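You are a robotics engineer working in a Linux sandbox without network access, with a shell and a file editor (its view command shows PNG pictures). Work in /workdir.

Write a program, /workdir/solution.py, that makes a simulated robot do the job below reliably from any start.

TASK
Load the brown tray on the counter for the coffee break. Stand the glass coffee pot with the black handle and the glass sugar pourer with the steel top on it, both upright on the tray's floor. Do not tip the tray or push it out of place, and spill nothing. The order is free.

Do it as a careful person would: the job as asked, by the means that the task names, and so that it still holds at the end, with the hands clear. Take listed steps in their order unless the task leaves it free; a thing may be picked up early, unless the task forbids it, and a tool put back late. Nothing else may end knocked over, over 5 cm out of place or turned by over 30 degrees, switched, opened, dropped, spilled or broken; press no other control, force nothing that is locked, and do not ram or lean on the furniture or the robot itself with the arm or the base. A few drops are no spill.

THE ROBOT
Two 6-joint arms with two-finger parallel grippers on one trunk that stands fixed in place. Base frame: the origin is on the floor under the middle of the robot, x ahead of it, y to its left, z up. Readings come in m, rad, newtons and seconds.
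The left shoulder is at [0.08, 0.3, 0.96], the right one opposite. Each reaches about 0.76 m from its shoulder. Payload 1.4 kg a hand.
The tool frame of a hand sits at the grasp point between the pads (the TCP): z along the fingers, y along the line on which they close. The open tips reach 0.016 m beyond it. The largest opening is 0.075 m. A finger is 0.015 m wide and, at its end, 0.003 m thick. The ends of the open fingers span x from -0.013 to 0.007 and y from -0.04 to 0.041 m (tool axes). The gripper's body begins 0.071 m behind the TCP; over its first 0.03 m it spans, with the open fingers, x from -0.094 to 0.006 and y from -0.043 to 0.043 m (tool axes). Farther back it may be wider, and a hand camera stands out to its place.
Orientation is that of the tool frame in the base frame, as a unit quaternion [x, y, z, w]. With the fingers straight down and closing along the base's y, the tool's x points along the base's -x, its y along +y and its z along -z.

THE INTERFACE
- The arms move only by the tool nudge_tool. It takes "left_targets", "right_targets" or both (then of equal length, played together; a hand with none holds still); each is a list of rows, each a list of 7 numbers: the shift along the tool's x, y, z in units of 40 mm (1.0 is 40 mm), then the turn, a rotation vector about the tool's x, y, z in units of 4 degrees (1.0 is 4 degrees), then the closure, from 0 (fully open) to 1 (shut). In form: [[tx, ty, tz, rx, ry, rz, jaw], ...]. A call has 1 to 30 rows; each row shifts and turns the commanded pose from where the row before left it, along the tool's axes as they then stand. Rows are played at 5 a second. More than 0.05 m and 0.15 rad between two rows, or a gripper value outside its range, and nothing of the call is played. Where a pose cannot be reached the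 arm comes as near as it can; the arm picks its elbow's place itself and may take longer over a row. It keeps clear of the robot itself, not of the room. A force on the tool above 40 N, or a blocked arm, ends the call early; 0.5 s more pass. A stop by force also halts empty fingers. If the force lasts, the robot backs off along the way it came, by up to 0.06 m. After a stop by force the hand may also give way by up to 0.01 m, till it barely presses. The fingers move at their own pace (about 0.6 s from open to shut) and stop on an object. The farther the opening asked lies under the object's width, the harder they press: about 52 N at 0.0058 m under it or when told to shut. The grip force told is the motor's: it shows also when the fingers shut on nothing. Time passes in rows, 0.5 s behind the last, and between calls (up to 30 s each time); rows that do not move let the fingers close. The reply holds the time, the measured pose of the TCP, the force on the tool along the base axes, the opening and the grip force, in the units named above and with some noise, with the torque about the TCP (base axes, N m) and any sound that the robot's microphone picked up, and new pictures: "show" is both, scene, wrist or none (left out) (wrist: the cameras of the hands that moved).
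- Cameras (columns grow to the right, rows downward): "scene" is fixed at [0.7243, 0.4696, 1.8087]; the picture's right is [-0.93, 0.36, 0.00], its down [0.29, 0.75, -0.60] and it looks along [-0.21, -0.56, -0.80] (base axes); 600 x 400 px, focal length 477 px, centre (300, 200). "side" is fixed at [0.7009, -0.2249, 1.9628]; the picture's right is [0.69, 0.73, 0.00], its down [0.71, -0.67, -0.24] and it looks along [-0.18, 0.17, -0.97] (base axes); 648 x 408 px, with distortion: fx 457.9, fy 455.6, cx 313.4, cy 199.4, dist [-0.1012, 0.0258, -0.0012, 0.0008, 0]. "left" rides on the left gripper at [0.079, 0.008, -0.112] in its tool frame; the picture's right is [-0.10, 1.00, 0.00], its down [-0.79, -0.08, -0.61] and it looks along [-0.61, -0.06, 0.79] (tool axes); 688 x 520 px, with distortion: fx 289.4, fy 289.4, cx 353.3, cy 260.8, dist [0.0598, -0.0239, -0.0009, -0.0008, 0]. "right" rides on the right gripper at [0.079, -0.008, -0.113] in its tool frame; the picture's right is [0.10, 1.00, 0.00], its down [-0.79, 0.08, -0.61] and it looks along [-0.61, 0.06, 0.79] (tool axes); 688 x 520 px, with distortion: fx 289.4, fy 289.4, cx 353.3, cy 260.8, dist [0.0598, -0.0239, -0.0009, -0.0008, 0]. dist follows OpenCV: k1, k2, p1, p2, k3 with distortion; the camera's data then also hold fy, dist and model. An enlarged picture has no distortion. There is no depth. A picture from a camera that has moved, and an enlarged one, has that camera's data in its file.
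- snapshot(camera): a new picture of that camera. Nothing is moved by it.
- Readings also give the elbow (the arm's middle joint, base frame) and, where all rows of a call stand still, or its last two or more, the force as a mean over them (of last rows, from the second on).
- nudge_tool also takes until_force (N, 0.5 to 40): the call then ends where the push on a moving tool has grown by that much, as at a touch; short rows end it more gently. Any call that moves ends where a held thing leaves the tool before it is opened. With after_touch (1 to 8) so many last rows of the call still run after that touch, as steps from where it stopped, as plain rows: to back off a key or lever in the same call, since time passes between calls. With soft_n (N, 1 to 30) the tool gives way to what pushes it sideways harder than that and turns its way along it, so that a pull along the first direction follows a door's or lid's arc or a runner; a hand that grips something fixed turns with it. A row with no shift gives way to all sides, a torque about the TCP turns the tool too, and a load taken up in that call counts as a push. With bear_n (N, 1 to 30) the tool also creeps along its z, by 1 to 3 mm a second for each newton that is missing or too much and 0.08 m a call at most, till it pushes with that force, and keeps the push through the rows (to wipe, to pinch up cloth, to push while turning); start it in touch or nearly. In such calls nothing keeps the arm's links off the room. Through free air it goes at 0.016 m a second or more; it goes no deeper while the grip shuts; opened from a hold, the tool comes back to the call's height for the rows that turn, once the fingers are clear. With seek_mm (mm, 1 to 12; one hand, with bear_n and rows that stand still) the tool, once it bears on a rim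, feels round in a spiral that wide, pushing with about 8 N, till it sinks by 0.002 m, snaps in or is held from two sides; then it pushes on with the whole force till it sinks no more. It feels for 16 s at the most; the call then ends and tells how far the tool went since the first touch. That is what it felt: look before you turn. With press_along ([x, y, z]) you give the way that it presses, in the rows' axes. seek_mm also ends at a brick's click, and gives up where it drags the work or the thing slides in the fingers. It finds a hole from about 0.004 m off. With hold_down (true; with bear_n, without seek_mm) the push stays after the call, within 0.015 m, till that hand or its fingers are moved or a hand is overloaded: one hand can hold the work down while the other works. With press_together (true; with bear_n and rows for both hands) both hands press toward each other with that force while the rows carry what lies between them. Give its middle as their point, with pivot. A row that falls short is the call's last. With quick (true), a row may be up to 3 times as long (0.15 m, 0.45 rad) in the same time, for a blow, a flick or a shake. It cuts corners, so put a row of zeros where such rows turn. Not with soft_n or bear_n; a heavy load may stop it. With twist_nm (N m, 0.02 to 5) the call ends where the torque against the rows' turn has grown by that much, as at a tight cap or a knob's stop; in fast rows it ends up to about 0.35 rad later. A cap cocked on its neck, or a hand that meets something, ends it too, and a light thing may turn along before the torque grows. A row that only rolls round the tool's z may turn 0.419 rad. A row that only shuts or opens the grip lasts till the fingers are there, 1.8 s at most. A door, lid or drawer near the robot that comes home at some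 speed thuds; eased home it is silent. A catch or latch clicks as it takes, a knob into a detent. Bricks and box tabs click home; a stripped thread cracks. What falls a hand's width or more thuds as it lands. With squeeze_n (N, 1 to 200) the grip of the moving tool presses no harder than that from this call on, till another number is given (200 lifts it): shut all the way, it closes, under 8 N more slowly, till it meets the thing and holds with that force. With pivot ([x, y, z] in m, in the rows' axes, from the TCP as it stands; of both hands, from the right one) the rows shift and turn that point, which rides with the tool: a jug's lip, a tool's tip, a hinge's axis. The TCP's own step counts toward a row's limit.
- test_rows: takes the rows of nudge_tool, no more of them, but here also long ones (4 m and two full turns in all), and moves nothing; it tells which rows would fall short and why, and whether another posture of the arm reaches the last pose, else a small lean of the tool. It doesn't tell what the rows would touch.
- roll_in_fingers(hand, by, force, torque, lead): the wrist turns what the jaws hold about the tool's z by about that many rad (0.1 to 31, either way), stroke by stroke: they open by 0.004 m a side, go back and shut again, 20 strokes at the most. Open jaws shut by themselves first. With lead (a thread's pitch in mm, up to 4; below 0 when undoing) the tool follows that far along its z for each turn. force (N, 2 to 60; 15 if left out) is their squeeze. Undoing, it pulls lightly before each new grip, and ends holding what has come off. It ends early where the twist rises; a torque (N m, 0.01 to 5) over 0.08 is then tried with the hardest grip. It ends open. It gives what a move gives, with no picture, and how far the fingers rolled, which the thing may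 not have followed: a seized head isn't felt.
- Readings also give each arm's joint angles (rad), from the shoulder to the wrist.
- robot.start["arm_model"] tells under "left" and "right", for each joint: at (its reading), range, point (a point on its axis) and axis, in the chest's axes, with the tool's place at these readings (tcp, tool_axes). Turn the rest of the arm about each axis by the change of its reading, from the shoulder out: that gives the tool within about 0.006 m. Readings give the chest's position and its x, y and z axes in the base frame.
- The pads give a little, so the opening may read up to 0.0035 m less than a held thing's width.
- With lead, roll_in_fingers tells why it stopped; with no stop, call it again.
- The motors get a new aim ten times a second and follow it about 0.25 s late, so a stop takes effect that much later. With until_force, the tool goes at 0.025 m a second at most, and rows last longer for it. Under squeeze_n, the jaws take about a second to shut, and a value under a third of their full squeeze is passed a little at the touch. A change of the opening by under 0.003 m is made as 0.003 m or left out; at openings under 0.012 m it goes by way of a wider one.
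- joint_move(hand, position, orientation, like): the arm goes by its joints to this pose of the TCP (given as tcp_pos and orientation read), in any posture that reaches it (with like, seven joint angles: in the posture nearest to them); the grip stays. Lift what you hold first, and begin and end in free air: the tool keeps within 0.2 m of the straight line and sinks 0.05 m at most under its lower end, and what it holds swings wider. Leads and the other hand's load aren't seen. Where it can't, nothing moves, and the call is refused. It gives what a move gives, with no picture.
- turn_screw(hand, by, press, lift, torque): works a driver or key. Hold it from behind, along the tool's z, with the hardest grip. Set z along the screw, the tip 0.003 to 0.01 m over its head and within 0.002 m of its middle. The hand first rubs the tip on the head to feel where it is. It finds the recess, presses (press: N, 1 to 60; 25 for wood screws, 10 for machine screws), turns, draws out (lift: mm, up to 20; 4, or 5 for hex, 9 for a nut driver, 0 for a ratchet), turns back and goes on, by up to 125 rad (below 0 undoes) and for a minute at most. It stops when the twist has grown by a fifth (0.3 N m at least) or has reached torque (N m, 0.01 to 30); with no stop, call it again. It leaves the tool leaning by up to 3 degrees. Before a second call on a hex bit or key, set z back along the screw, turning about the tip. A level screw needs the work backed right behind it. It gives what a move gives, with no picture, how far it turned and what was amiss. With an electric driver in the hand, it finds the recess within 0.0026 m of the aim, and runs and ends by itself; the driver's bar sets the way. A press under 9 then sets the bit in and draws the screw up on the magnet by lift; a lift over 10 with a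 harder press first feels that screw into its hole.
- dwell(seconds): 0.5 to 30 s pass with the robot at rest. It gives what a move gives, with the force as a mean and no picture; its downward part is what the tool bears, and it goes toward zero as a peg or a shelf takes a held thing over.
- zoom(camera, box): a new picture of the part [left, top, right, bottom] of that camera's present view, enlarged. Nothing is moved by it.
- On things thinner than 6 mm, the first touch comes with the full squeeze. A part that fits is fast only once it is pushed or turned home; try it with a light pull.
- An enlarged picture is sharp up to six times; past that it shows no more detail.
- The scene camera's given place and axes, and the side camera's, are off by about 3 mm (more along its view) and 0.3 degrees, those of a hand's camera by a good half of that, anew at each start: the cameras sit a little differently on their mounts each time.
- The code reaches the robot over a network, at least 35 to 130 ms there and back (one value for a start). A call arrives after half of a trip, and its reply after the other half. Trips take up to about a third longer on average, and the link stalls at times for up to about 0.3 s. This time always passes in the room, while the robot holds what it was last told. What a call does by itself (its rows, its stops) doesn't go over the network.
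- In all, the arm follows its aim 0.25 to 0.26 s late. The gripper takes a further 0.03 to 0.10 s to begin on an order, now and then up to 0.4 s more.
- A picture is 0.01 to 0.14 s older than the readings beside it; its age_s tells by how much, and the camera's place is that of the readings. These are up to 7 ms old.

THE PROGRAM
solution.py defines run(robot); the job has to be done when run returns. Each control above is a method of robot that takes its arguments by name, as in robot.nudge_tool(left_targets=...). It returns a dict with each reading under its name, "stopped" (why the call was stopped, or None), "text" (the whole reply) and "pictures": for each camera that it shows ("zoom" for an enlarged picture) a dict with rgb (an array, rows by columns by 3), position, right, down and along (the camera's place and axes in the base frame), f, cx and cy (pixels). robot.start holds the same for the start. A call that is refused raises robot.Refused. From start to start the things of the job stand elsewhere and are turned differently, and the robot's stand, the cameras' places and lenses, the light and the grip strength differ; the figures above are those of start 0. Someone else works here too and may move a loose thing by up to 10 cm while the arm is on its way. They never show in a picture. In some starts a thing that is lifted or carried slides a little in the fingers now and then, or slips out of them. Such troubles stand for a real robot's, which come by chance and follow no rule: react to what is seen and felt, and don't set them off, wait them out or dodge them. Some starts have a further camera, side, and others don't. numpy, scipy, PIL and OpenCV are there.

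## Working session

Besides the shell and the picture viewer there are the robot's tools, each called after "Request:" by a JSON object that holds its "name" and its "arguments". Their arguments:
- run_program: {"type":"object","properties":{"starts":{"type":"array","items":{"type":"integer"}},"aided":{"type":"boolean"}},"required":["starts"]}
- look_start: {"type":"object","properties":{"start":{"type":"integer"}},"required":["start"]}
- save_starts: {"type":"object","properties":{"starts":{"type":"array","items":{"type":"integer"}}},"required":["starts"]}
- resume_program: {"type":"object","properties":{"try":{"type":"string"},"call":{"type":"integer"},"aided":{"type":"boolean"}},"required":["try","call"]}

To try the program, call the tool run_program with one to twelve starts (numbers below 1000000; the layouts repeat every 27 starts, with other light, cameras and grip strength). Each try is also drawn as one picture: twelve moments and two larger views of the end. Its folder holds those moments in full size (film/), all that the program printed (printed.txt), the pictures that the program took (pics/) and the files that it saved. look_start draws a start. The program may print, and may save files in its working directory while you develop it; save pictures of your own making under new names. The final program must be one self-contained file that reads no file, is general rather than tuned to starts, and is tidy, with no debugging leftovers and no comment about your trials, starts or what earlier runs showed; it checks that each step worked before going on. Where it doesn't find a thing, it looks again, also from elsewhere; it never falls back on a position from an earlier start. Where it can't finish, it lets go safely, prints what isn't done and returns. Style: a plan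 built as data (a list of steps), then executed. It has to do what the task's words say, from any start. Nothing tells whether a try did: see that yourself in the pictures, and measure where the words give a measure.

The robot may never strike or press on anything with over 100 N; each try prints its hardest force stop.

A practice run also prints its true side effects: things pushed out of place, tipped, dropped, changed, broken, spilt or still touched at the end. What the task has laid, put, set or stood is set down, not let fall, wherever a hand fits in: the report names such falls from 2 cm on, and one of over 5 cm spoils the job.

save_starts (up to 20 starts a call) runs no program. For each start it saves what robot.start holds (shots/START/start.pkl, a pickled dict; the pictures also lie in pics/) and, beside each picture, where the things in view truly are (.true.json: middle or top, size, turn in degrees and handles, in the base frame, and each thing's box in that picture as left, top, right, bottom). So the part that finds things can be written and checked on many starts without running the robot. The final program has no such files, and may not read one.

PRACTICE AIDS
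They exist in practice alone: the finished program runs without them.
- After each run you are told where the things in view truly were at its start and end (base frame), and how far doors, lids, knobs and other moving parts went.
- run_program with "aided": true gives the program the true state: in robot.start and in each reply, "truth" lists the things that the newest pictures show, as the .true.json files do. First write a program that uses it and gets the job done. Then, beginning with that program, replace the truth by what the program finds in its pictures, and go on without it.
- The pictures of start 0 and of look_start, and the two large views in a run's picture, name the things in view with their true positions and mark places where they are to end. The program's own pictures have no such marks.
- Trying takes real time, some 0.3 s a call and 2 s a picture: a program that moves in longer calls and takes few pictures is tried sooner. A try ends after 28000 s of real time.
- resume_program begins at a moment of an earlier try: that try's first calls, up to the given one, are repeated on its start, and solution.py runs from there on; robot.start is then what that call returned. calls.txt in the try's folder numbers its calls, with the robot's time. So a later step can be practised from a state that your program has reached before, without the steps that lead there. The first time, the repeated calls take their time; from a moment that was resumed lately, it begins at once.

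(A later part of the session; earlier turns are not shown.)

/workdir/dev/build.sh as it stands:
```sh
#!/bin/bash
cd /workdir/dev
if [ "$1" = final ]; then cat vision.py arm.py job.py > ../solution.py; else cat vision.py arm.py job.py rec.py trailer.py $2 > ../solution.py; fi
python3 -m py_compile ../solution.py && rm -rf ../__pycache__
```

```bash
cd /workdir/dev; cat vision.py
```

```text
import itertools
from collections import namedtuple
from contextlib import suppress
from dataclasses import dataclass

import cv2
import numpy as np
from scipy.spatial.distance import cdist
from scipy.spatial.transform import Rotation

# ---------------------------------------------------------------- geometry

UP = np.array([0.0, 0.0, 1.0])


def turn(vector):
    return Rotation.from_rotvec(vector).as_matrix()


def turn_of(matrix):
    return Rotation.from_matrix(matrix).as_rotvec()


def unit(v):
    return v / (np.linalg.norm(v, axis=-1, keepdims=True) + 1e-12)


def radial(angle):
    return np.stack([np.cos(angle), np.sin(angle), np.zeros_like(angle)], -1)


class Pose:
    """A rigid frame: its origin and its axes (as columns)."""

    def __init__(self, at, axes):
        self.at, self.axes = np.array(at, float), np.array(axes, float)

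    def __matmul__(self, other):
        return Pose(self.place(other.at), self.axes @ other.axes)

    def inverse(self):
        return Pose(-self.at @ self.axes, self.axes.T)

    def place(self, points):
        return np.asarray(points) @ self.axes.T + self.at

    def moved(self, shift, twist=(0, 0, 0)):
        return Pose(self.at + shift, turn(twist) @ self.axes)

    def swung(self, twist, pivot):
        return Pose(pivot + turn(twist) @ (self.at - pivot), turn(twist) @ self.axes)

    def offset(self, other):
        """The shift and twist that lead from `other` to this frame."""
        return np.r_[self.at - other.at, turn_of(self.axes @ other.axes.T)]

    @property
    def yaw(self):
        return np.arctan2(self.axes[1, 0], self.axes[0, 0])

    @property
    def lean(self):
        return np.arccos(np.clip(self.axes[2, 2], -1, 1))


def standing(x, y, z, yaw=0.0):
    return Pose([x, y, z], turn(UP * yaw))


def extent(offset, lever):
    """The size of a shift and twist, the twist taken at the end of `lever`."""
    return max(np.linalg.norm(offset[:3]), lever * np.linalg.norm(offset[3:]))


# ---------------------------------------------------------------- shapes
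# A shape has its origin in the middle of its foot. Its outline, as seen from `eye`, is an array
# of edge samples: point, tangent, way into the thing, and the change of colour along that way.

ANY = np.zeros(3)
DARK = -np.ones(3) / 3
PALE = np.ones(3) / 3
BROWN = np.array([1.3, -2.1, 0.55])      # blind to the yellow of wood


def edges(points, tangents, inward, contrast):
    return np.stack(np.broadcast_arrays(points, tangents, inward, contrast), 1)


def ring(radius, height, count, eye, contrast=ANY, inward=None):
    """Samples of a level circle, and which of them face the eye."""
    out = radial((np.arange(count) + 0.5) * 2 * np.pi / count)
    points = out * radius + UP * height
    facing = ((eye - points) * out).sum(1) > 0
    return edges(points, np.cross(UP, out), -out if inward is None else inward, contrast), facing


def flanks(low, high, count, eye, contrast=ANY):
    """The two silhouette lines of a cone between two (radius, height) pairs."""
    slope = (high[0] - low[0]) / (high[1] - low[1])
    cosine = (low[0] + slope * (eye[2] - low[1])) / max(np.hypot(*eye[:2]), 1e-6)
    if abs(cosine) > 0.95:
        return np.zeros((0, 4, 3))
    out = radial(np.arctan2(eye[1], eye[0]) + np.repeat([1, -1], count) * np.arccos(cosine))
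    share = np.tile((np.arange(count) + 0.5) / count, 2)[:, None]
    profile = np.array(low) + share * np.subtract(high, low)
    return edges(out * profile[:, :1] + UP * profile[:, 1:], out * slope + UP, -out, contrast)


COLLAR_LOW, COLLAR_WAIST, COLLAR_TOP, COLLAR_WALL = (0.0507, 0.1148), (0.0478, 0.126), (0.0511, 0.143), 0.0027
TUBE = 0.0084
HANDLE = np.array([[0.052, 0, 0.1338], [0.080, 0, 0.1338], [0.088, 0, 0.1314], [0.095, 0, 0.1268],
                   [0.100, 0, 0.119], [0.1018, 0, 0.110], [0.1078, 0, 0.0315]])


def spine(line, count):
    run = np.r_[0, np.cumsum(np.linalg.norm(np.diff(line, axis=0), axis=1))]
    at = np.linspace(0, run[-1], count + 1)
    knots = np.stack([np.interp(at, run, column) for column in line.T], 1)
    return (knots[1:] + knots[:-1]) / 2, unit(np.diff(knots, axis=0))


def collar_outline(eye):
    parts = [flanks(COLLAR_LOW, COLLAR_WAIST, 3, eye, DARK), flanks(COLLAR_WAIST, COLLAR_TOP, 3, eye, DARK)]
    for (radius, height), way in ((COLLAR_TOP, -1), (COLLAR_LOW, 1)):
        samples, facing = ring(radius, height, 48, eye, DARK)
        inner = facing == ((eye[2] - height) * way < 0)
        samples[inner, 0] += COLLAR_WALL * samples[inner, 2]
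        samples[inner, 2] *= -1
        samples[:, 2] = 0.1 * samples[:, 2] + way * UP
        parts.append(samples[~behind_collar(samples[:, 0], eye, 0.01)])
    return np.concatenate(parts)


def behind_collar(points, eye, beyond):
    """Whether the sight line through each point meets the collar farther than `beyond` from it."""
    ray = unit(eye - points)
    a, b = (ray[:, :2] ** 2).sum(1) + 1e-9, (points[:, :2] * ray[:, :2]).sum(1)
    root = b * b - a * ((points[:, :2] ** 2).sum(1) - COLLAR_WAIST[0] ** 2)
    run = (-b[:, None] + np.sqrt(np.abs(root))[:, None] * [-1, 1]) / a[:, None]
    height = points[:, 2:] + run * ray[:, 2:]
    inside = (height > COLLAR_LOW[1] - 0.001) & (height < COLLAR_TOP[1] + 0.001) & (np.abs(run) > beyond)
    return (root > 0) & inside.any(1)


def pot_outline(eye):
    middle, along = spine(HANDLE, 28)
    ray = unit(eye - middle)
    side = unit(np.cross(along, ray))
    parts = []
    for step in range(8):
        out = side * np.cos(step * np.pi / 4) + np.cross(ray, side) * np.sin(step * np.pi / 4)
        parts.append(edges(middle + TUBE * out, np.cross(ray, out), -out, DARK)[:None if step % 4 == 0 else 16])
    tip, facing = ring(TUBE, 0.0, 12, eye - HANDLE[-1], DARK, UP)
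    tip[:, 0] += HANDLE[-1]
    handle = np.concatenate(parts + [tip[facing == (eye[2] > HANDLE[-1, 2])]])
    samples = np.concatenate([collar_outline(eye), handle[~behind_collar(handle[:, 0], eye, 0.0)]])
    gaps = np.linalg.norm(np.cross(middle[:-2] - samples[:, :1], unit(eye - samples[:, :1])), axis=2)
    return samples[gaps.min(1) > 0.96 * TUBE]


GLASS_FOOT, GLASS_LOW, GLASS_HIGH = (0.032, 0.0), (0.0341, 0.004), (0.0295, 0.09)
SUGAR_LOW, SUGAR_SEAM, SUGAR_TOP = (0.0299, 0.0044), (0.028, 0.073), (0.0277, 0.0857)
CAP_LOW, CAP_HIGH, CAP_TOP, CAP_HOLE = (0.0268, 0.1148), (0.0271, 0.125), (0.0132, 0.135), (0.0029, 0.135)


def near_half(circle, count, eye, contrast=ANY, inward=None):
    samples, facing = ring(*circle, count, eye, contrast, inward)
    return samples[facing]


def pourer_outline(eye):
    parts = [flanks(SUGAR_LOW, SUGAR_TOP, 14, eye), flanks(CAP_LOW, CAP_HIGH, 3, eye),
             near_half(SUGAR_LOW, 44, eye, PALE, UP), near_half(SUGAR_TOP, 36, eye), near_half(CAP_LOW, 32, eye)]
    if eye[2] > 0.3:
        parts += [flanks(GLASS_LOW, GLASS_HIGH, 8, eye), ring(*CAP_HIGH, 36, eye)[0],
                  ring(*CAP_TOP, 16, eye)[0], ring(*CAP_HOLE, 8, eye, DARK)[0]]
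    else:
        parts += [near_half(CAP_HIGH, 32, eye), near_half(GLASS_FOOT, 28, eye, DARK, UP)]
        parts += [near_half((SUGAR_SEAM[0], SUGAR_SEAM[1] - 0.0007 * way), 24, eye, DARK, way * UP) for way in (1, -1)]
    return np.concatenate(parts)


TRAY_HALF, TRAY_HEIGHT, TRAY_WALL, TRAY_FLOOR = np.array([0.11, 0.10]), 0.03, 0.004, 0.004


def tray_outline(eye):
    parts = []
    for index, out in enumerate(radial(np.arange(4) * np.pi / 2)):
        along = np.cross(UP, out)
        half, length = TRAY_HALF[index % 2], TRAY_HALF[1 - index % 2] - 0.012
        line = out * half + np.linspace(-length, length, 22)[:, None] * along
        if eye @ out > half:
            parts.append(edges(line, along, UP - out, BROWN))
        else:
            parts.append(edges(line + UP * TRAY_HEIGHT, along, -UP - out, BROWN))
    return np.concatenate(parts)


# ---------------------------------------------------------------- pictures

class View:
    """A picture with its camera, ready for matching edges."""

    def __init__(self, picture, blur=1.0):
        self.camera = Pose(picture["position"], np.array([picture[k] for k in ("right", "down", "along")]).T)
        self.focal = np.array([picture["f"], picture.get("fy", picture["f"])])
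        self.centre = np.array([picture["cx"], picture["cy"]]) - 0.5
        self.dist = np.array(picture.get("dist", np.zeros(5)))
        self.rgb = np.asarray(picture["rgb"])
        self.size = np.array(self.rgb.shape[1::-1])
        self.hidden = np.zeros(self.rgb.shape[:2], np.uint8)
        shade = cv2.GaussianBlur(np.log(self.rgb.astype(np.float32) + 20), (0, 0), blur)
        self.slopes = [cv2.Sobel(shade, cv2.CV_32F, *order) * blur / 8 for order in ((1, 0), (0, 1))]
        self.maps = {}

    def project(self, points):
        local = (points - self.camera.at) @ self.camera.axes
        x, y = np.moveaxis(local[..., :2] / np.maximum(local[..., 2:], 0.01), -1, 0)
        k1, k2, p1, p2, k3 = self.dist
        r = np.minimum(x * x + y * y, 2.5)
        scale = 1 + r * (k1 + r * (k2 + r * k3))
        bent = [x * scale + 2 * p1 * x * y + p2 * (r + 2 * x * x), y * scale + p1 * (r + 2 * y * y) + 2 * p2 * x * y]
        return np.stack(bent, -1) * self.focal + self.centre

    def ray(self, pixel):
        matrix = np.array([[self.focal[0], 0, self.centre[0]], [0, self.focal[1], self.centre[1]], [0, 0, 1]])
        flat = cv2.undistortPoints(np.reshape(pixel, (1, 1, 2)).astype(float), matrix, self.dist).ravel()
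        return unit(self.camera.axes @ np.r_[flat, 1])

    def hide(self, points):
        hull = cv2.convexHull(np.clip(self.project(points), -20000, 20000).astype(np.int32))
        cv2.fillConvexPoly(self.hidden, hull, 1)

    def shows(self, pixels):
        inside = ((pixels > 2) & (pixels < self.size - 3)).all(-1)
        column, row = np.moveaxis(np.clip(pixels, 0, self.size - 1).astype(int), -1, 0)
        return inside & (self.hidden[row, column] == 0)

    def trace(self, outline, pose):
        """The outline's samples, their pixels and their inward normals in the picture."""
        samples = outline(pose.inverse().place(self.camera.at))
        pixels = self.project(pose.place(samples[:, 0]))
        along, inward = (self.project(pose.place(samples[:, 0] + 1e-4 * samples[:, k])) - pixels for k in (1, 2))
        normals = unit(along[:, ::-1] * [1, -1])
        return samples, pixels, normals * np.where((normals * inward).sum(1) < 0, -1, 1)[:, None]


def edge_strength(slopes, normals, contrast):
    """How steeply the colour changes along the normals as it should, and how much that is like an edge."""
    across = slopes[0] * normals[..., :1] + slopes[1] * normals[..., 1:]
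    along = slopes[1] * normals[..., :1] - slopes[0] * normals[..., 1:]
    known = np.abs(contrast).sum(-1) > 0
    wanted = np.where(known, np.maximum((across * contrast).sum(-1), 0), np.sqrt((across ** 2).mean(-1)))
    stray = np.where(known, (along * contrast).sum(-1) ** 2, (along ** 2).mean(-1))
    return wanted, wanted ** 2 / (wanted ** 2 + 6 * stray + 0.02 ** 2)


WAYS = 24


def likeness_maps(view, contrast):
    """For each direction of the normal, how much each pixel is like such an edge, above its surroundings."""
    key = tuple(contrast)
    if key not in view.maps:
        maps = []
        for normal in radial(np.arange(WAYS) * 2 * np.pi / WAYS)[:, :2].astype(np.float32):
            like = edge_strength(view.slopes, normal, contrast.astype(np.float32))[1]
            maps.append((like - 0.7 * cv2.blur(like, (15, 15))) * (view.hidden == 0))
        view.maps[key] = np.pad(np.array(maps, np.float32), ((0, 0), (1, 1), (1, 1)))
    return view.maps[key]


def slide(view, contrasts, pixels, normals, reach, stride):
    """Slides edge samples over the picture; gives the best score and the shift in pixels."""
    ways = np.round(np.arctan2(normals[:, 1], normals[:, 0]) * WAYS / (2 * np.pi)).astype(int) % WAYS
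    shifts = np.arange(-reach, reach + 1, stride)
    columns, rows = (np.clip(np.round(pixels[:, k, None]).astype(int) + shifts + 1, 0, view.size[k] + 1) for k in (0, 1))
    score = np.zeros((len(shifts), len(shifts)))
    for contrast in np.unique(contrasts, axis=0):
        pick = (contrasts == contrast).all(1)
        score += likeness_maps(view, contrast)[ways[pick, None, None], rows[pick, :, None], columns[pick, None, :]].sum(0)
    row, column = np.unravel_index(score.argmax(), score.shape)
    return score[row, column] / len(pixels), np.array([shifts[column], shifts[row]])


def middle_of(view, outline, pose):
    return pose.place(outline(pose.inverse().place(view.camera.at))[:, 0].mean(0))


def slid(view, outline, pose, reach, level, stride=2):
    """The best score and pose near `pose`: at the same height if `level`, else at the same distance."""
    samples, pixels, normals = view.trace(outline, pose)
    middle = pose.place(samples[:, 0].mean(0))
    distance = np.linalg.norm(middle - view.camera.at)
    score, shift = slide(view, samples[:, 3], pixels, normals, int(reach * view.focal[0] / distance) + 1, stride)
    ray = view.ray(view.project(middle) + shift)
    if level:
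        return score, pose.moved(view.camera.at - middle + ray * (middle[2] - view.camera.at[2]) / min(ray[2], -0.05))
    return score, pose.swung(np.cross(unit(middle - view.camera.at), ray), view.camera.at)


def nearest_edges(view, outline, pose, reach):
    """For each visible sample: its point, normal, the pixel of the best edge near it and how good that is."""
    samples, pixels, normals = view.trace(outline, pose)
    seen = view.shows(pixels) & view.shows(pixels - 3 * normals)
    samples, pixels, normals = samples[seen], pixels[seen], normals[seen]
    if not seen.any():
        return samples[:, 0], normals, pixels, np.zeros(0)
    steps = np.arange(-reach - 0.5, reach + 0.75, 0.5)
    grid = (pixels[:, None] + steps[:, None] * normals[:, None]).astype(np.float32)
    slopes = [cv2.remap(slope, grid[..., 0], grid[..., 1], cv2.INTER_CUBIC) for slope in view.slopes]
    steep, like = edge_strength(slopes, normals[:, None], samples[:, None, 3])
    peaks = (steep[:, 1:-1] >= steep[:, :-2]) & (steep[:, 1:-1] > steep[:, 2:])
    merit = peaks * like[:, 1:-1] * steep[:, 1:-1] ** 0.25 * np.exp(-(steps[1:-1] / reach) ** 2)
    index, best = np.arange(len(pixels)), merit.argmax(1) + 1
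    before, peak, after = (steep[index, best + k] for k in (-1, 0, 1))
    fine = np.clip(0.25 * (after - before) / np.maximum(2 * peak - before - after, 1e-9), -0.25, 0.25)
    found = pixels + (steps[best] + fine)[:, None] * normals
    return samples[:, 0], normals, found, like[index, best] * (merit.max(1) > 0)


Fit = namedtuple("Fit", "pose quality")


def refine(view, outline, pose, prior, leeway, reaches=(5, 4, 3, 2, 2)):
    """Fits the pose to the edges. `leeway` is how far each shift and twist may stray from `prior`."""
    leeway = np.asarray(leeway, float)
    for reach in reaches:
        points, normals, found, like = nearest_edges(view, outline, pose, reach)
        if len(points) < 12:
            return Fit(pose, 0.0)

        def misses(step):
            return ((view.project(pose.moved(step[:3], step[3:]).place(points)) - found) * normals).sum(1)

        for _ in range(3):
            miss = misses(np.zeros(6))
            slope = np.stack([(misses(step) - miss) / 1e-5 for step in 1e-5 * np.eye(6)], 1)
            weight = like / (1 + (miss / (0.35 * reach)) ** 2) ** 2 / 2.0
            stiffness = slope.T @ (weight[:, None] * slope) + np.diag(leeway ** -2.0)
            step = -np.linalg.solve(stiffness, slope.T @ (weight * miss) + pose.offset(prior) / leeway ** 2)
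            pose = pose.moved(step[:3], step[3:])
    return Fit(pose, (like * np.exp(-(miss / 1.5) ** 2)).mean())


def hide_gripper(view, tool, opening):
    for side in (1, -1):
        tip = [[x, side * (opening / 2 + y), 0.018] for x in (-0.015, 0.002) for y in (-0.002, 0.005)]
        root = [[x, side * (opening / 2 + y), -0.062] for x in (-0.09, 0.008) for y in (-0.003, 0.033)]
        view.hide(tool.place(tip + root))
    view.hide(tool.place([[x, y, z] for x in (-0.09, 0.008) for y in (-0.07, 0.07) for z in (-0.06, -0.1)]))


def hide_walls(view, tray, behind):
    """Hides those of the tray's walls that stand between the camera and the point `behind`."""
    corners = np.array([[1, 1], [1, -1], [-1, -1], [-1, 1]]) * TRAY_HALF
    ends = tray.inverse().place([view.camera.at, behind])[:, :2]
    for first, second in zip(corners, np.roll(corners, 1, axis=0)):
        out = (first + second) / 2
        if np.prod(ends @ out - out @ out) < 0:
            wall = tray.place([[*xy, z] for xy in np.linspace(first, second, 12) for z in (0, TRAY_HEIGHT + 0.004)])
            ahead = unit(wall - view.camera.at) @ view.camera.axes[:, 2] > 0.5
            if ahead.any():
                view.hide(wall[ahead])


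def best_of(fits):
    return max(fits, key=lambda fit: fit.quality)


def around(view, guess, spans):
    """Poses near `guess`, by all of the rolls, pitches, yaws and ranges in `spans`."""
    middle = guess.place(UP * 0.07)
    ahead = unit(middle - view.camera.at)
    across = unit(np.cross(UP, ahead))
    return [guess.swung(np.radians(roll * ahead + pitch * across + yaw * UP), middle).moved(ahead * farther)
            for roll, pitch, yaw, farther in itertools.product(*spans)]


def match_close(view, outline, guesses, reach):
    """Fits a thing in a hand camera's picture, within `reach` of one of the guesses."""
    starts = sorted((slid(view, outline, guess, reach, False) for guess in guesses), key=lambda start: -start[0])
    leeway = [0.03, 0.03, 0.03, 0.08, 0.08, 0.1]
    return best_of(refine(view, outline, pose, pose, leeway, (6, 5, 4, 3, 2, 2)) for _, pose in starts[:6])


def match_standing(view, outline, guess, turns, reach):
    """Fits a thing that stands as high as `guess`, in a picture taken from afar. In doubt it has not moved."""
    turned = sorted((slid(view, outline, guess @ standing(0, 0, 0, yaw), reach, True) for yaw in turns),
                    key=lambda start: -start[0])
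    starts = [guess] + [pose for _, pose in (slid(view, outline, guess, reach, True), *turned[:3])]
    fits = [refine(view, outline, start, start, [0.02] * 5 + [0.1]) for start in starts]
    pose, quality = next(fit for fit in fits if fit.quality > best_of(fits).quality - 0.03)
    ray = middle_of(view, outline, pose) - view.camera.at
    in_view = view.shows(view.trace(outline, pose)[1]).mean()
    return Fit(pose.moved(ray * (guess.at[2] - pose.at[2]) / ray[2]), quality * min(1.0, 2 * in_view))


def merged(fits, eyes, guess, leeway):
    """The pose within `leeway` of `guess` that best suits the fits, each seen from its own eye."""
    stiffness, pull = np.diag(np.power(leeway, -2.0)), np.zeros(3)
    for fit, eye in zip(fits, eyes):
        ray = unit(fit.pose.at + 0.1 * UP - eye)
        across = (np.eye(3) - np.outer(ray, ray)) * (fit.quality / 0.0012) ** 2
        stiffness, pull = stiffness + across, pull + across @ (fit.pose.at - guess.at)
    twist = np.mean([fit.pose.offset(fits[0].pose)[3:] for fit in fits], axis=0)
    return Pose(guess.at + np.linalg.solve(stiffness, pull), turn(twist) @ fits[0].pose.axes)


COUNTER = 0.91
WORK_AREA = ((0.53, 0.83), (-0.55, 0.45))


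def sweep(view, outline, turns, tile):
    """The likeliest places of a thing on the counter, best first."""
    grid = (np.arange(low + tile / 2, high + tile / 2, tile) for low, high in WORK_AREA)
    found = [slid(view, outline, standing(x, y, COUNTER, yaw), 0.7 * tile, True, 1)
             for x, y, yaw in itertools.product(*grid, turns)]
    places = []
    for _, pose in sorted(found, key=lambda item: -item[0]):
        if all(np.linalg.norm(pose.at - other.at) > 0.03 for other in places):
            places.append(pose)
    return places
```

Request:
{"name": "save_starts", "arguments": {"starts": [100,211,333,478,1005,2222,4567,9876,12345,54321,99999,123456,250001,500002,777777,999998]}}

```text
shots/100: start.pkl, pics/000_scene.true.json, pics/000_right.true.json, pics/000_left.true.json, pics/000_side.true.json
shots/211: start.pkl, pics/000_scene.true.json, pics/000_right.true.json, pics/000_left.true.json, pics/000_side.true.json
shots/333: start.pkl, pics/000_scene.true.json, pics/000_right.true.json, pics/000_left.true.json, pics/000_side.true.json
shots/478: start.pkl, pics/000_scene.true.json, pics/000_right.true.json, pics/000_left.true.json, pics/000_side.true.json
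shots/1005: start.pkl, pics/000_scene.true.json, pics/000_right.true.json, pics/000_left.true.json, pics/000_side.true.json
shots/2222: start.pkl, pics/000_scene.true.json, pics/000_right.true.json, pics/000_left.true.json, pics/000_side.true.json
shots/4567: start.pkl, pics/000_scene.true.json, pics/000_right.true.json, pics/000_left.true.json, pics/000_side.true.json
shots/9876: start.pkl, pics/000_scene.true.json, pics/000_right.true.json, pics/000_left.true.json, pics/000_side.true.json
shots/12345: start.pkl, pics/000_scene.true.json, pics/000_right.true.json, pics/000_left.true.json, pics/000_side.true.json
shots/54321: start.pkl, pics/000_scene.true.json, pics/000_right.true.json, pics/000_left.true.json, pics/000_side.true.json
shots/99999: start.pkl, pics/000_scene.true.json, pics/000_right.true.json, pics/000_left.true.json, pics/000_side.true.json
shots/123456: start.pkl, pics/000_scene.true.json, pics/000_right.true.json, pics/000_left.true.json, pics/000_side.true.json
shots/250001: start.pkl, pics/000_scene.true.json, pics/000_right.true.json, pics/000_left.true.json, pics/000_side.true.json
shots/500002: start.pkl, pics/000_scene.true.json, pics/000_right.true.json, pics/000_left.true.json, pics/000_side.true.json
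shots/777777: start.pkl, pics/000_scene.true.json, pics/000_right.true.json, pics/000_left.true.json, pics/000_side.true.json
shots/999998: start.pkl, pics/000_scene.true.json, pics/000_right.true.json, pics/000_left.true.json, pics/000_side.true.json
```

```bash
cd /workdir; cat dev/rec.py dev/trailer.py dev/mock.py dev/sum.py; ls
```

```text
import pickle as _pk, cv2 as _cv
class Rec:
    def __init__(s,robot):
        s._r=robot; s.start=robot.start; s.Refused=robot.Refused; s._f=open('log.pkl','wb'); s.tag=''; s.n=0; s.last_truth=robot.start.get('truth'); s._put('start',{},robot.start)
    def _put(s,name,kw,r):
        r=dict(r)
        r['pictures']={c:{k:(_cv.imencode('.png',v)[1] if k=='rgb' else v) for k,v in p.items()} for c,p in r.get('pictures',{}).items()}
        _pk.dump((s.tag,name,kw,r),s._f); s._f.flush()
    def __getattr__(s,name):
        def call(**kw):
            r=getattr(s._r,name)(**kw); s.n+=1; s._put(name,kw,r)
            if r.get('truth'): s.last_truth=r['truth']
            return r
        return call


# ======== development wrapper ========
np.set_printoptions(precision=1,suppress=True,linewidth=220)
_U=np.array([1e3,1e3,1e3,57.3,57.3,57.3])
_N={'tray':'fruit tray','coffee pot':'glass carafe','sugar pourer':'sugar pourer'}
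_log=open('diag.txt','w'); _T={}
def _say(*a): print(*a,file=_log,flush=True)
def _true(job,thing):
    for o in job.robot.last_truth or []: _T[o['name']]=o
    o=_T.get(_N[thing.name])
    if not o: return None,None
    y=np.radians(o['yaw']); c=np.array(o['centre'])
    if o['name']=='glass carafe': c=c-.03*radial(np.array(y))
    return standing(c[0],c[1],c[2]-thing.height/2,y),o
def _err(job,thing,pose):
    t,o=_true(job,thing)
    if t is None or pose is None: return '' if pose is None else 'at %s yaw %.0f lean %.1f'%(pose.at*1e3,np.degrees(pose.yaw),np.degrees(pose.lean))
    return 'err %s yaw %.1f lean %.1f/%d foot %.3f'%((pose.at-t.at)*1e3,0 if thing.round else np.degrees(wrapped(2*(pose.yaw-t.yaw))/2),np.degrees(pose.lean),o['tilt'],o['foot_top_z'][0])
def _wrap(cls,name,after):
    f=getattr(cls,name)
    def g(self,*a,**k):
        r=f(self,*a,**k); after(self,r,*a); return r
    g.__name__=name; setattr(cls,name,g)
_ms=match_standing; _q=[]
def match_standing(*a):
    r=_ms(*a); _q.append(round(float(r.quality),2)); return r
def _sight(j,r,t,*a):
    _say('   sight',t.name,_q,_err(j,t,r.pose)); _q.clear()
_wrap(Job,'sight',_sight)
_mc=match_close; _rf=refine; _hq=[]
def match_close(*a):
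    r=_mc(*a); _hq.append(round(float(r.quality),2)); return r
def refine(*a):
    r=_rf(*a)
    if a[4][0]==0.003: _hq.append('L%.2f'%r.quality)
    return r
def _home(j,r,t,*a):
    _say('   home',_hq,'skew',t.arm.pose.offset(t.arm.read)*_U); _hq.clear()
_wrap(Job,'home_in',_home)
_H={}
def _hold(j,r,t):
    d=(t.arm.pose@t.held).offset(t.arm.pose@_H.get(t.name,t.held))*_U; _H[t.name]=t.held
    _say('   hold',*_hq,'d',d[:5],'w %.4f'%t.arm.opening,_err(j,t,r)); _hq.clear()
_wrap(Job,'check_hold',_hold)
_wrap(Arm,'move',lambda s,r,g,*a:_say('   move miss',g.offset(s.pose)*_U,'#%d'%s.robot.n))
_wrap(Arm,'ferry',lambda s,r,g,*a:_say('   ferry miss',g[-1].offset(s.pose)*_U,'dr %.0f'%(1e3*(np.linalg.norm((g[-1].at-s.points[0])[:2])-np.linalg.norm((g[0].at-s.points[0])[:2]))),'len %.0f'%(1e3*np.linalg.norm(g[1].at-g[0].at)),'#%d'%s.robot.n))
_wrap(Job,'locate',lambda j,r,t:_say('   located',_err(j,t,t.pose),'to spot',(t.spot[:2]-t.pose.at[:2])*1e3))
def _step(name):
    f=getattr(Job,name)
    def g(self,t):
        _say(name.upper(),t.name if t else '','#%d'%self.robot.n); self.robot.tag=name+' '+(t.name if t else '')
        sp=t.spot if t else None
        if name=='grasp': _H.pop(t.name,None)
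        try: r=f(self,t)
        except Setback as s:
            _say('  SETBACK',s,_hq,_err(self,t,t.pose) if t else ''); raise
        if name=='choose': _say('   grip',t.grip,'spot',t.spot[:2]*1e3,'%.0f'%np.degrees(t.spot[2]))
        if name in('put_in','settle') and _true(self,t)[0] is not None:
            tr=_true(self,self.tray)[0]; a=_true(self,t)[0]; b=_true(self,self.other(t))[0]
            _say('   GAPS planned',1e3*wall_gaps(self.tray.pose,t.spot[:2],t.radius),'true',1e3*wall_gaps(tr,a.at[:2],t.radius),'other %.0f'%(1e3*np.linalg.norm((a.at-b.at)[:2])-92.5),'tray',_err(self,self.tray,self.tray.pose)[:22])
        return r
    g.__name__=name; setattr(Job,name,g)
for _n in 'survey choose approach grasp bring_near put_in correct settle let_go confirm put_back'.split(): _step(_n)
_run=run
def run(robot):
    _run(Rec(robot))
"""Offline smoke test: ideal arm with sag, vision stubbed from a true state."""
import sys,glob,pickle,json,os,random
os.chdir('/tmp')
src=open('/workdir/solution.py').read()
G={}; exec(compile(src,'solution.py','exec'),G); globals().update({k:v for k,v in G.items() if not k.startswith('__')})
class Mock:
    class Refused(Exception): pass
    def __init__(s,n,trouble):
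        s.start=pickle.load(open(f'/workdir/shots/{n}/start.pkl','rb')); s.trouble=trouble; T={}
        for f in glob.glob(f'/workdir/shots/{n}/pics/*.true.json'):
            j=json.load(open(f)); j=j if isinstance(j,list) else j.get('things',j.get('truth'))
            for o in j: T[o['name']]=o
        def tp(o):
            y=np.radians(o['yaw']); c=np.array(o['centre'])
            if o['name']=='glass carafe': c=c-.03*radial(np.array(y))
            return standing(c[0],c[1],.91,y)
        s.P={G['tray_outline']:tp(T['fruit tray']),G['pot_outline']:tp(T['glass carafe']),G['pourer_outline']:tp(T['sugar pourer'])}
        G['DROOP']=0.; s.A={k:Arm(s,k) for k in('left','right')}; s.aim={k:a.read for k,a in s.A.items()}; s.at=dict(s.aim); s.w={k:.075 for k in s.A}; s.held={}; s.n=0; s.t=0
    def reply(s,stopped=None):
        r={'stopped':stopped,'text':'','pictures':{},'time':s.t}; s.n+=1
        for k,a in s.A.items():
            a.angles=a.solve(s.at[k],a.angles); q=np.zeros(7); q[a.used]=a.angles
            r.update({k+'_tcp_pos':s.at[k].at,k+'_orientation':Rotation.from_matrix(s.at[k].axes).as_quat(),k+'_joint angles':q,k+'_width':s.w[k],k+'_elbow':s.start[k+'_elbow']})
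        return r
    def settle(s,k):
        a=s.A[k]; q=a.solve(s.aim[k],a.angles)
        if k in s.held:
            o,h=s.held[k]; sag=lambda q:a.levers(q,h.place(UP*.07))/STIFFNESS
            for W in np.linspace(3.3 if o is G['pot_outline'] else 4.25,0,30):
                t=a.forward(q-W*sag(q-W*sag(q)))[0]; s.P[o]=t@h
                if s.P[o].at[2]>=.91+.004*(wall_gaps(s.P[G['tray_outline']],s.P[o].at[:2],0).min()>0): break
            s.at[k]=t
        else: s.at[k]=a.forward(q)[0]
    def joint_move(s,hand,position,orientation,like):
        s.aim[hand]=Pose(position,Rotation.from_quat(orientation).as_matrix()); s.settle(hand); return s.reply()
    def nudge_tool(s,**kw):
        (key,rows),=kw.items(); k=key.split('_')[0]; assert 1<=len(rows)<=30; json.dumps(rows); s.t+=.5+.2*len(rows)
        for r in rows:
            assert np.linalg.norm(r[:3])*.04<=.05 and np.radians(np.linalg.norm(r[3:6])*4)<=.15,r
            s.aim[k]=s.aim[k]@Pose(np.array(r[:3])*.04,turn(np.radians(r[3:6])*4))
        s.settle(k); stop=None
        if rows[-1][6]==0: s.w[k]=.075; s.held.pop(k,None)
        elif s.w[k]==.075:
            s.w[k]=0
            for o,w in((G['pot_outline'],.016),(G['pourer_outline'],.061)):
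                if np.linalg.norm((s.P[o].at-s.at[k].at)[:2])<.08: s.held[k]=(o,s.at[k].inverse()@s.P[o]); s.w[k]=w
        elif k in s.held and random.random()<s.trouble:
            stop='trouble'; s.aim[k]=s.at[k]
            if random.random()<.5:
                o,_=s.held.pop(k); s.w[k]=0; s.P[o]=standing(*s.P[o].at[:2],.91,s.P[o].yaw)
            s.settle(k)
        return s.reply(stop)
    def snapshot(s,camera):
        p=dict(s.start['pictures'][camera]); p['rgb']=p['rgb'][:40,:40]; return {'pictures':{camera:p}}
    def zoom(s,camera,box): json.dumps(box); return {'pictures':{'zoom':s.snapshot(camera)['pictures'][camera]}}
for n,trouble in eval(sys.argv[1]):
    M=Mock(n,trouble); random.seed(n)
    def seen(o): return M.P[G['pot_outline'] if o is G['collar_outline'] else o]
    G['match_standing']=lambda v,o,g,*a:Fit(seen(o),.7 if np.linalg.norm(seen(o).at-g.at)<.04 else .1)
    G['refine']=lambda v,o,g,*a:Fit(Pose(seen(o).at,g.axes) if o is G['pourer_outline'] else seen(o),.7)
    G['match_close']=lambda v,o,g,*a:G['refine'](v,o,g[len(g)//2])
    G['sweep']=lambda v,o,*a:[seen(o)]
    G['run'](M); print(n,M.n,'calls',round(M.t),'s',[(1e3*wall_gaps(M.P[G['tray_outline']],M.P[G[o]].at[:2],r)).round() for o,r in(('pot_outline',.0585),('pourer_outline',.034))])
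"""One line per try: smallest true gaps, setbacks."""
import sys,glob,re,os
for d in sorted(glob.glob('../runs/%s_*'%sys.argv[1]),key=os.path.getmtime):
    t=open(d+'/diag.txt').read(); G=re.findall(r'SETTLE (\w+).*?\n(?:   .*\n)*?   GAPS planned \[(.*?)\] true \[(.*?)\] other (\S+)',t)
    F=re.findall(r'ferry miss \[(.*?)\]',t); z=[float(f.split()[2]) for f in F]
    print(d[12:],'|'.join('%s %s o%s'%(g[0][:3],'/'.join('%.0f'%float(x) for x in g[2].split()),g[3]) for g in G),'hops z',z,'tilts',re.findall(r'located.*lean (\S+)',t),[s[:40] for s in re.findall(r'SETBACK (.*)',t)])
dev
pics
runs
shots
solution.py
start0
view
```

```bash
cd /workdir/dev; ./build.sh dev; python3 mock.py "[(7,0.3),(4,0.3)]"
```

```text
put_in: trouble
put_in: trouble
Both things stand on the tray.
7 30 calls 78 s [array([16., 16.]), array([17., 16.])]
bring_near: trouble
put_in: trouble
Both things stand on the tray.
4 38 calls 100 s [array([35., 10.]), array([13., 13.])]
```

Request:
{"name": "run_program", "arguments": {"starts": [68,69,71,72,73,74,76,77,78], "aided": true}}

```text
start 68: the program ran to its end; ended at 774 s after 757 calls; force stops 0; side effects: none; picture: runs/033_start68/film.png
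truly, at the start (base frame, m): glass carafe middle [0.602, 0.24, 0.982], turned 180.0 degrees; fruit tray middle [0.603, 0.021, 0.925], turned 94.0 degrees; sugar pourer middle [0.584, -0.167, 0.977], turned -85.0 degrees; dishwasher start key middle [0.474, -0.056, 0.826], slid to -0.0 (shut 0.0, open 0.002); dishwasher cancel key middle [0.474, 0.014, 0.826], slid to -0.0 (shut 0.0, open 0.002)
truly, at the end (base frame, m): glass carafe middle [0.568, 0.219, 0.984], turned -170.0 degrees; fruit tray middle [0.603, 0.021, 0.925], turned 94.0 degrees; sugar pourer middle [0.584, -0.167, 0.977], turned -85.0 degrees; dishwasher start key middle [0.474, -0.056, 0.826], slid to -0.0 (shut 0.0, open 0.002); dishwasher cancel key middle [0.474, 0.014, 0.826], slid to -0.0 (shut 0.0, open 0.002)
truly, parts that move: dishwasher start key slides from 0 (shut) to 2 (open) mm: -0 at the start, -0 to -0 on the way, -0 at the end; dishwasher cancel key slides from 0 (shut) to 2 (open) mm: -0 at the start, -0 to -0 on the way, -0 at the end; carafe brewer lid turns from 0 (shut) to 75 (open) degrees: -0 at the start, -0 to -0 on the way, -0 at the end; carafe brewer sixteen oz key slides from 0 (shut) to 2 (open) mm: -0 at the start, -0 to -0 on the way, -0 at the end; carafe brewer twelve oz key slides from 0 (shut) to 2 (open) mm: -0 at the start, -0 to -0 on the way, -0 at the end; carafe brewer twenty-two oz key slides from 0 (shut) to 2 (open) mm: -0 at the start, -0 to -0 on the way, -0 at the end; pod brewer lid turns from 0 (shut) to 75 (open) degrees: -0 at the start, -0 to -0 on the way, -0 at the end; pod brewer six oz key slides from 0 (shut) to 2 (open) mm: -0 at the start, -0 to -0 on the way, -0 at the end
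approach: the coffee pot has moved
put_in: stopped in row 10 (left hand): the held thing left the tool; the commanded pose is now the measured one
survey: the coffee pot is not to be seen
survey: the coffee pot is not to be seen
survey: the coffee pot is not to be seen
survey: the coffee pot is not to be seen
survey: the coffee pot is not to be seen
survey: the coffee pot is not to be seen
survey: the coffee pot is not to be seen
survey: the coffee pot is not to be seen
survey: the coffee pot is not to be seen
survey: the coffee pot is not to be seen
Not on the tray: coffee pot, sugar pourer

start 69: the program ran to its end; ended at 135 s after 81 calls; force stops 0; side effects: none; picture: runs/033_start69/film.png
truly, at the start (base frame, m): glass carafe middle [0.652, 0.19, 0.982], turned 180.0 degrees; fruit tray middle [0.67, -0.069, 0.925], turned 93.0 degrees; sugar pourer middle [0.615, -0.258, 0.977], turned 104.0 degrees; dishwasher start key middle [0.524, -0.106, 0.826], slid to -0.0 (shut 0.0, open 0.002); dishwasher cancel key middle [0.524, -0.036, 0.826], slid to -0.0 (shut 0.0, open 0.002)
truly, at the end (base frame, m): glass carafe middle [0.67, -0.023, 0.986], turned 155.0 degrees; fruit tray middle [0.67, -0.069, 0.925], turned 93.0 degrees; sugar pourer middle [0.629, -0.126, 0.981], turned 121.0 degrees; dishwasher start key middle [0.524, -0.106, 0.826], slid to -0.0 (shut 0.0, open 0.002); dishwasher cancel key middle [0.524, -0.036, 0.826], slid to -0.0 (shut 0.0, open 0.002)
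truly, parts that move: dishwasher start key slides from 0 (shut) to 2 (open) mm: -0 at the start, -0 to -0 on the way, -0 at the end; dishwasher cancel key slides from 0 (shut) to 2 (open) mm: -0 at the start, -0 to -0 on the way, -0 at the end; carafe brewer lid turns from 0 (shut) to 75 (open) degrees: -0 at the start, -0 to -0 on the way, -0 at the end; carafe brewer twelve oz key slides from 0 (shut) to 2 (open) mm: -0 at the start, -0 to -0 on the way, -0 at the end; carafe brewer sixteen oz key slides from 0 (shut) to 2 (open) mm: -0 at the start, -0 to -0 on the way, -0 at the end; carafe brewer twenty-two oz key slides from 0 (shut) to 2 (open) mm: -0 at the start, -0 to -0 on the way, -0 at the end; pod brewer lid turns from 0 (shut) to 75 (open) degrees: -0 at the start, -0 to -0 on the way, -0 at the end; pod brewer six oz key slides from 0 (shut) to 2 (open) mm: -0 at the start, -0 to -0 on the way, -0 at the end
Both things stand on the tray.

start 71: the program ran to its end; ended at 152 s after 89 calls; force stops 0; side effects: none; picture: runs/033_start71/film.png
truly, at the start (base frame, m): glass carafe middle [0.602, 0.19, 0.982], turned 180.0 degrees; fruit tray middle [0.659, -0.019, 0.925], turned -86.0 degrees; sugar pourer middle [0.641, -0.334, 0.977], turned 62.0 degrees; dishwasher start key middle [0.474, -0.106, 0.826], slid to -0.0 (shut 0.0, open 0.002); dishwasher cancel key middle [0.474, -0.036, 0.826], slid to -0.0 (shut 0.0, open 0.002)
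truly, at the end (base frame, m): glass carafe middle [0.659, 0.025, 0.986], turned 160.0 degrees; fruit tray middle [0.659, -0.019, 0.925], turned -86.0 degrees; sugar pourer middle [0.621, -0.081, 0.981], turned 93.0 degrees; dishwasher start key middle [0.474, -0.106, 0.826], slid to -0.0 (shut 0.0, open 0.002); dishwasher cancel key middle [0.474, -0.036, 0.826], slid to -0.0 (shut 0.0, open 0.002)
truly, parts that move: dishwasher start key slides from 0 (shut) to 2 (open) mm: -0 at the start, -0 to -0 on the way, -0 at the end; dishwasher cancel key slides from 0 (shut) to 2 (open) mm: -0 at the start, -0 to -0 on the way, -0 at the end; carafe brewer lid turns from 0 (shut) to 75 (open) degrees: -0 at the start, -0 to -0 on the way, -0 at the end; carafe brewer twelve oz key slides from 0 (shut) to 2 (open) mm: -0 at the start, -0 to -0 on the way, -0 at the end; carafe brewer sixteen oz key slides from 0 (shut) to 2 (open) mm: -0 at the start, -0 to -0 on the way, -0 at the end; carafe brewer twenty-two oz key slides from 0 (shut) to 2 (open) mm: -0 at the start, -0 to -0 on the way, -0 at the end; pod brewer lid turns from 0 (shut) to 75 (open) degrees: -0 at the start, -0 to -0 on the way, -0 at the end; pod brewer six oz key slides from 0 (shut) to 2 (open) mm: -0 at the start, -0 to -0 on the way, -0 at the end
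Both things stand on the tray.

start 72: the program ran to its end; ended at 210 s after 126 calls; force stops 0; side effects: none; picture: runs/033_start72/film.png
truly, at the start (base frame, m): glass carafe middle [0.602, 0.19, 0.982], turned 180.0 degrees; fruit tray middle [0.625, -0.069, 0.925], turned 93.0 degrees; sugar pourer middle [0.577, -0.375, 0.977], turned -80.0 degrees; dishwasher start key middle [0.474, -0.106, 0.826], slid to -0.0 (shut 0.0, open 0.002); dishwasher cancel key middle [0.474, -0.036, 0.826], slid to -0.0 (shut 0.0, open 0.002)
truly, at the end (base frame, m): glass carafe middle [0.625, -0.026, 0.986], turned 154.0 degrees; fruit tray middle [0.625, -0.069, 0.925], turned 93.0 degrees; sugar pourer middle [0.585, -0.13, 0.981], turned -63.0 degrees; dishwasher start key middle [0.474, -0.106, 0.826], slid to -0.0 (shut 0.0, open 0.002); dishwasher cancel key middle [0.474, -0.036, 0.826], slid to -0.0 (shut 0.0, open 0.002)
truly, parts that move: dishwasher start key slides from 0 (shut) to 2 (open) mm: -0 at the start, -0 to -0 on the way, -0 at the end; dishwasher cancel key slides from 0 (shut) to 2 (open) mm: -0 at the start, -0 to -0 on the way, -0 at the end; carafe brewer lid turns from 0 (shut) to 75 (open) degrees: -0 at the start, -0 to -0 on the way, -0 at the end; carafe brewer twelve oz key slides from 0 (shut) to 2 (open) mm: -0 at the start, -0 to -0 on the way, -0 at the end; carafe brewer sixteen oz key slides from 0 (shut) to 2 (open) mm: -0 at the start, -0 to -0 on the way, -0 at the end; carafe brewer twenty-two oz key slides from 0 (shut) to 2 (open) mm: -0 at the start, -0 to -0 on the way, -0 at the end; pod brewer lid turns from 0 (shut) to 75 (open) degrees: -0 at the start, -0 to -0 on the way,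 -0 at the end; pod brewer six oz key slides from 0 (shut) to 2 (open) mm: -0 at the start, -0 to -0 on the way, -0 at the end
bring_near: the coffee pot has slid in the fingers
Both things stand on the tray.

start 73: the program ran to its end; ended at 133 s after 82 calls; force stops 0; side effects: none; picture: runs/033_start73/film.png
truly, at the start (base frame, m): glass carafe middle [0.602, 0.24, 0.982], turned 180.0 degrees; fruit tray middle [0.633, -0.004, 0.925], turned -67.0 degrees; sugar pourer middle [0.607, -0.203, 0.977], turned 168.0 degrees; dishwasher start key middle [0.474, -0.056, 0.826], slid to -0.0 (shut 0.0, open 0.002); dishwasher cancel key middle [0.474, 0.014, 0.826], slid to -0.0 (shut 0.0, open 0.002)
truly, at the end (base frame, m): glass carafe middle [0.617, 0.039, 0.986], turned 173.0 degrees; fruit tray middle [0.633, -0.004, 0.925], turned -67.0 degrees; sugar pourer middle [0.61, -0.072, 0.981], turned -168.0 degrees; dishwasher start key middle [0.474, -0.056, 0.826], slid to -0.0 (shut 0.0, open 0.002); dishwasher cancel key middle [0.474, 0.014, 0.826], slid to -0.0 (shut 0.0, open 0.002)
truly, parts that move: dishwasher start key slides from 0 (shut) to 2 (open) mm: -0 at the start, -0 to -0 on the way, -0 at the end; dishwasher cancel key slides from 0 (shut) to 2 (open) mm: -0 at the start, -0 to -0 on the way, -0 at the end; carafe brewer lid turns from 0 (shut) to 75 (open) degrees: -0 at the start, -0 to -0 on the way, -0 at the end; carafe brewer twelve oz key slides from 0 (shut) to 2 (open) mm: -0 at the start, -0 to -0 on the way, -0 at the end; carafe brewer sixteen oz key slides from 0 (shut) to 2 (open) mm: -0 at the start, -0 to -0 on the way, -0 at the end; carafe brewer twenty-two oz key slides from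 0 (shut) to 2 (open) mm: -0 at the start, -0 to -0 on the way, -0 at the end; pod brewer lid turns from 0 (shut) to 75 (open) degrees: -0 at the start, -0 to -0 on the way, -0 at the end; pod brewer six oz key slides from 0 (shut) to 2 (open) mm: -0 at the start, -0 to -0 on the way, -0 at the end
Both things stand on the tray.

start 74: the program ran to its end; ended at 153 s after 90 calls; force stops 0; side effects: none; picture: runs/033_start74/film.png
truly, at the start (base frame, m): glass carafe middle [0.602, 0.19, 0.982], turned 180.0 degrees; fruit tray middle [0.64, -0.03, 0.925], turned -90.0 degrees; sugar pourer middle [0.691, -0.257, 0.977], turned -179.0 degrees; dishwasher start key middle [0.474, -0.106, 0.826], slid to -0.0 (shut 0.0, open 0.002); dishwasher cancel key middle [0.474, -0.036, 0.826], slid to -0.0 (shut 0.0, open 0.002)
truly, at the end (base frame, m): glass carafe middle [0.64, 0.011, 0.986], turned 151.0 degrees; fruit tray middle [0.64, -0.03, 0.925], turned -90.0 degrees; sugar pourer middle [0.598, -0.096, 0.981], turned -146.0 degrees; dishwasher start key middle [0.474, -0.106, 0.826], slid to -0.0 (shut 0.0, open 0.002); dishwasher cancel key middle [0.474, -0.036, 0.826], slid to -0.0 (shut 0.0, open 0.002)
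truly, parts that move: dishwasher start key slides from 0 (shut) to 2 (open) mm: -0 at the start, -0 to -0 on the way, -0 at the end; dishwasher cancel key slides from 0 (shut) to 2 (open) mm: -0 at the start, -0 to -0 on the way, -0 at the end; carafe brewer lid turns from 0 (shut) to 75 (open) degrees: -0 at the start, -0 to -0 on the way, -0 at the end; pod brewer lid turns from 0 (shut) to 75 (open) degrees: -0 at the start, -0 to -0 on the way, -0 at the end; pod carousel rack turns from 0 (shut) to 360 (open) degrees: -0 at the start, -0 to -0 on the way, -0 at the end
bring_near: stopped in row 11 (right hand): the held thing left the tool; the commanded pose is now the measured one
Both things stand on the tray.

start 76: the program ran to its end; ended at 147 s after 89 calls; force stops 0; side effects: none; picture: runs/033_start76/film.png
truly, at the start (base frame, m): glass carafe middle [0.602, 0.19, 0.982], turned 180.0 degrees; fruit tray middle [0.618, -0.022, 0.925], turned -166.0 degrees; sugar pourer middle [0.6, -0.345, 0.977], turned -49.0 degrees; dishwasher start key middle [0.474, -0.106, 0.826], slid to -0.0 (shut 0.0, open 0.002); dishwasher cancel key middle [0.474, -0.036, 0.826], slid to -0.0 (shut 0.0, open 0.002)
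truly, at the end (base frame, m): glass carafe middle [0.622, 0.017, 0.986], turned 171.0 degrees; fruit tray middle [0.618, -0.022, 0.925], turned -166.0 degrees; sugar pourer middle [0.577, -0.079, 0.981], turned -18.0 degrees; dishwasher start key middle [0.474, -0.106, 0.826], slid to -0.0 (shut 0.0, open 0.002); dishwasher cancel key middle [0.474, -0.036, 0.826], slid to -0.0 (shut 0.0, open 0.002)
truly, parts that move: dishwasher start key slides from 0 (shut) to 2 (open) mm: -0 at the start, -0 to -0 on the way, -0 at the end; dishwasher cancel key slides from 0 (shut) to 2 (open) mm: -0 at the start, -0 to -0 on the way, -0 at the end; carafe brewer lid turns from 0 (shut) to 75 (open) degrees: -0 at the start, -0 to -0 on the way, -0 at the end; carafe brewer twenty-two oz key slides from 0 (shut) to 2 (open) mm: -0 at the start, -0 to -0 on the way, -0 at the end; pod brewer lid turns from 0 (shut) to 75 (open) degrees: -0 at the start, -0 to -0 on the way, -0 at the end; pod brewer six oz key slides from 0 (shut) to 2 (open) mm: -0 at the start, -0 to -0 on the way, -0 at the end; pod brewer eight oz key slides from 0 (shut) to 2 (open) mm: -0 at the start, -0 to -0 on the way, -0 at the end; pod brewer ten oz key slides from 0 (shut) to 2 (open) mm: -0 at the start, -0 to -0 on the way, -0 at the end
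Both things stand on the tray.

start 77: the program ran to its end; ended at 190 s after 115 calls; force stops 0; side effects: none; picture: runs/033_start77/film.png
truly, at the start (base frame, m): glass carafe middle [0.602, 0.14, 0.982], turned 180.0 degrees; fruit tray middle [0.651, -0.059, 0.925], turned 176.0 degrees; sugar pourer middle [0.619, -0.408, 0.977], turned -143.0 degrees; dishwasher start key middle [0.474, -0.156, 0.826], slid to -0.0 (shut 0.0, open 0.002); dishwasher cancel key middle [0.474, -0.086, 0.826], slid to -0.0 (shut 0.0, open 0.002)
truly, at the end (base frame, m): glass carafe middle [0.659, -0.029, 0.986], turned 156.0 degrees; fruit tray middle [0.651, -0.059, 0.925], turned 176.0 degrees; sugar pourer middle [0.594, -0.104, 0.981], turned -110.0 degrees; dishwasher start key middle [0.474, -0.156, 0.826], slid to -0.0 (shut 0.0, open 0.002); dishwasher cancel key middle [0.474, -0.086, 0.826], slid to -0.0 (shut 0.0, open 0.002)
truly, parts that move: dishwasher start key slides from 0 (shut) to 2 (open) mm: -0 at the start, -0 to -0 on the way, -0 at the end; dishwasher cancel key slides from 0 (shut) to 2 (open) mm: -0 at the start, -0 to -0 on the way, -0 at the end; carafe brewer lid turns from 0 (shut) to 75 (open) degrees: -0 at the start, -0 to -0 on the way, -0 at the end; carafe brewer sixteen oz key slides from 0 (shut) to 2 (open) mm: -0 at the start, -0 to -0 on the way, -0 at the end; carafe brewer twelve oz key slides from 0 (shut) to 2 (open) mm: -0 at the start, -0 to -0 on the way, -0 at the end; carafe brewer twenty-two oz key slides from 0 (shut) to 2 (open) mm: -0 at the start, -0 to -0 on the way, -0 at the end; pod brewer lid turns from 0 (shut) to 75 (open) degrees: -0 at the start, -0 to -0 on the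 way, -0 at the end; pod brewer six oz key slides from 0 (shut) to 2 (open) mm: -0 at the start, -0 to -0 on the way, -0 at the end
approach: the coffee pot has moved
Both things stand on the tray.

start 78: the program ran to its end; ended at 148 s after 89 calls; force stops 0; side effects: none; picture: runs/033_start78/film.png
truly, at the start (base frame, m): glass carafe middle [0.602, 0.14, 0.982], turned 180.0 degrees; fruit tray middle [0.636, -0.054, 0.925], turned -11.0 degrees; sugar pourer middle [0.654, -0.382, 0.977], turned -1.0 degrees; dishwasher start key middle [0.474, -0.156, 0.826], slid to -0.0 (shut 0.0, open 0.002); dishwasher cancel key middle [0.474, -0.086, 0.826], slid to -0.0 (shut 0.0, open 0.002)
truly, at the end (base frame, m): glass carafe middle [0.648, -0.024, 0.986], turned 148.0 degrees; fruit tray middle [0.636, -0.054, 0.925], turned -11.0 degrees; sugar pourer middle [0.577, -0.095, 0.981], turned 29.0 degrees; dishwasher start key middle [0.474, -0.156, 0.826], slid to -0.0 (shut 0.0, open 0.002); dishwasher cancel key middle [0.474, -0.086, 0.826], slid to -0.0 (shut 0.0, open 0.002)
truly, parts that move: dishwasher start key slides from 0 (shut) to 2 (open) mm: -0 at the start, -0 to -0 on the way, -0 at the end; dishwasher cancel key slides from 0 (shut) to 2 (open) mm: -0 at the start, -0 to -0 on the way, -0 at the end; carafe brewer lid turns from 0 (shut) to 75 (open) degrees: -0 at the start, -0 to -0 on the way, -0 at the end; carafe brewer twelve oz key slides from 0 (shut) to 2 (open) mm: -0 at the start, -0 to -0 on the way, -0 at the end; carafe brewer sixteen oz key slides from 0 (shut) to 2 (open) mm: -0 at the start, -0 to -0 on the way, -0 at the end; carafe brewer twenty-two oz key slides from 0 (shut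) to 2 (open) mm: -0 at the start, -0 to -0 on the way, -0 at the end; pod brewer lid turns from 0 (shut) to 75 (open) degrees: -0 at the start, -0 to -0 on the way, -0 at the end; pod brewer six oz key slides from 0 (shut) to 2 (open) mm: -0 at the start, -0 to -0 on the way, -0 at the end
Both things stand on the tray.
```

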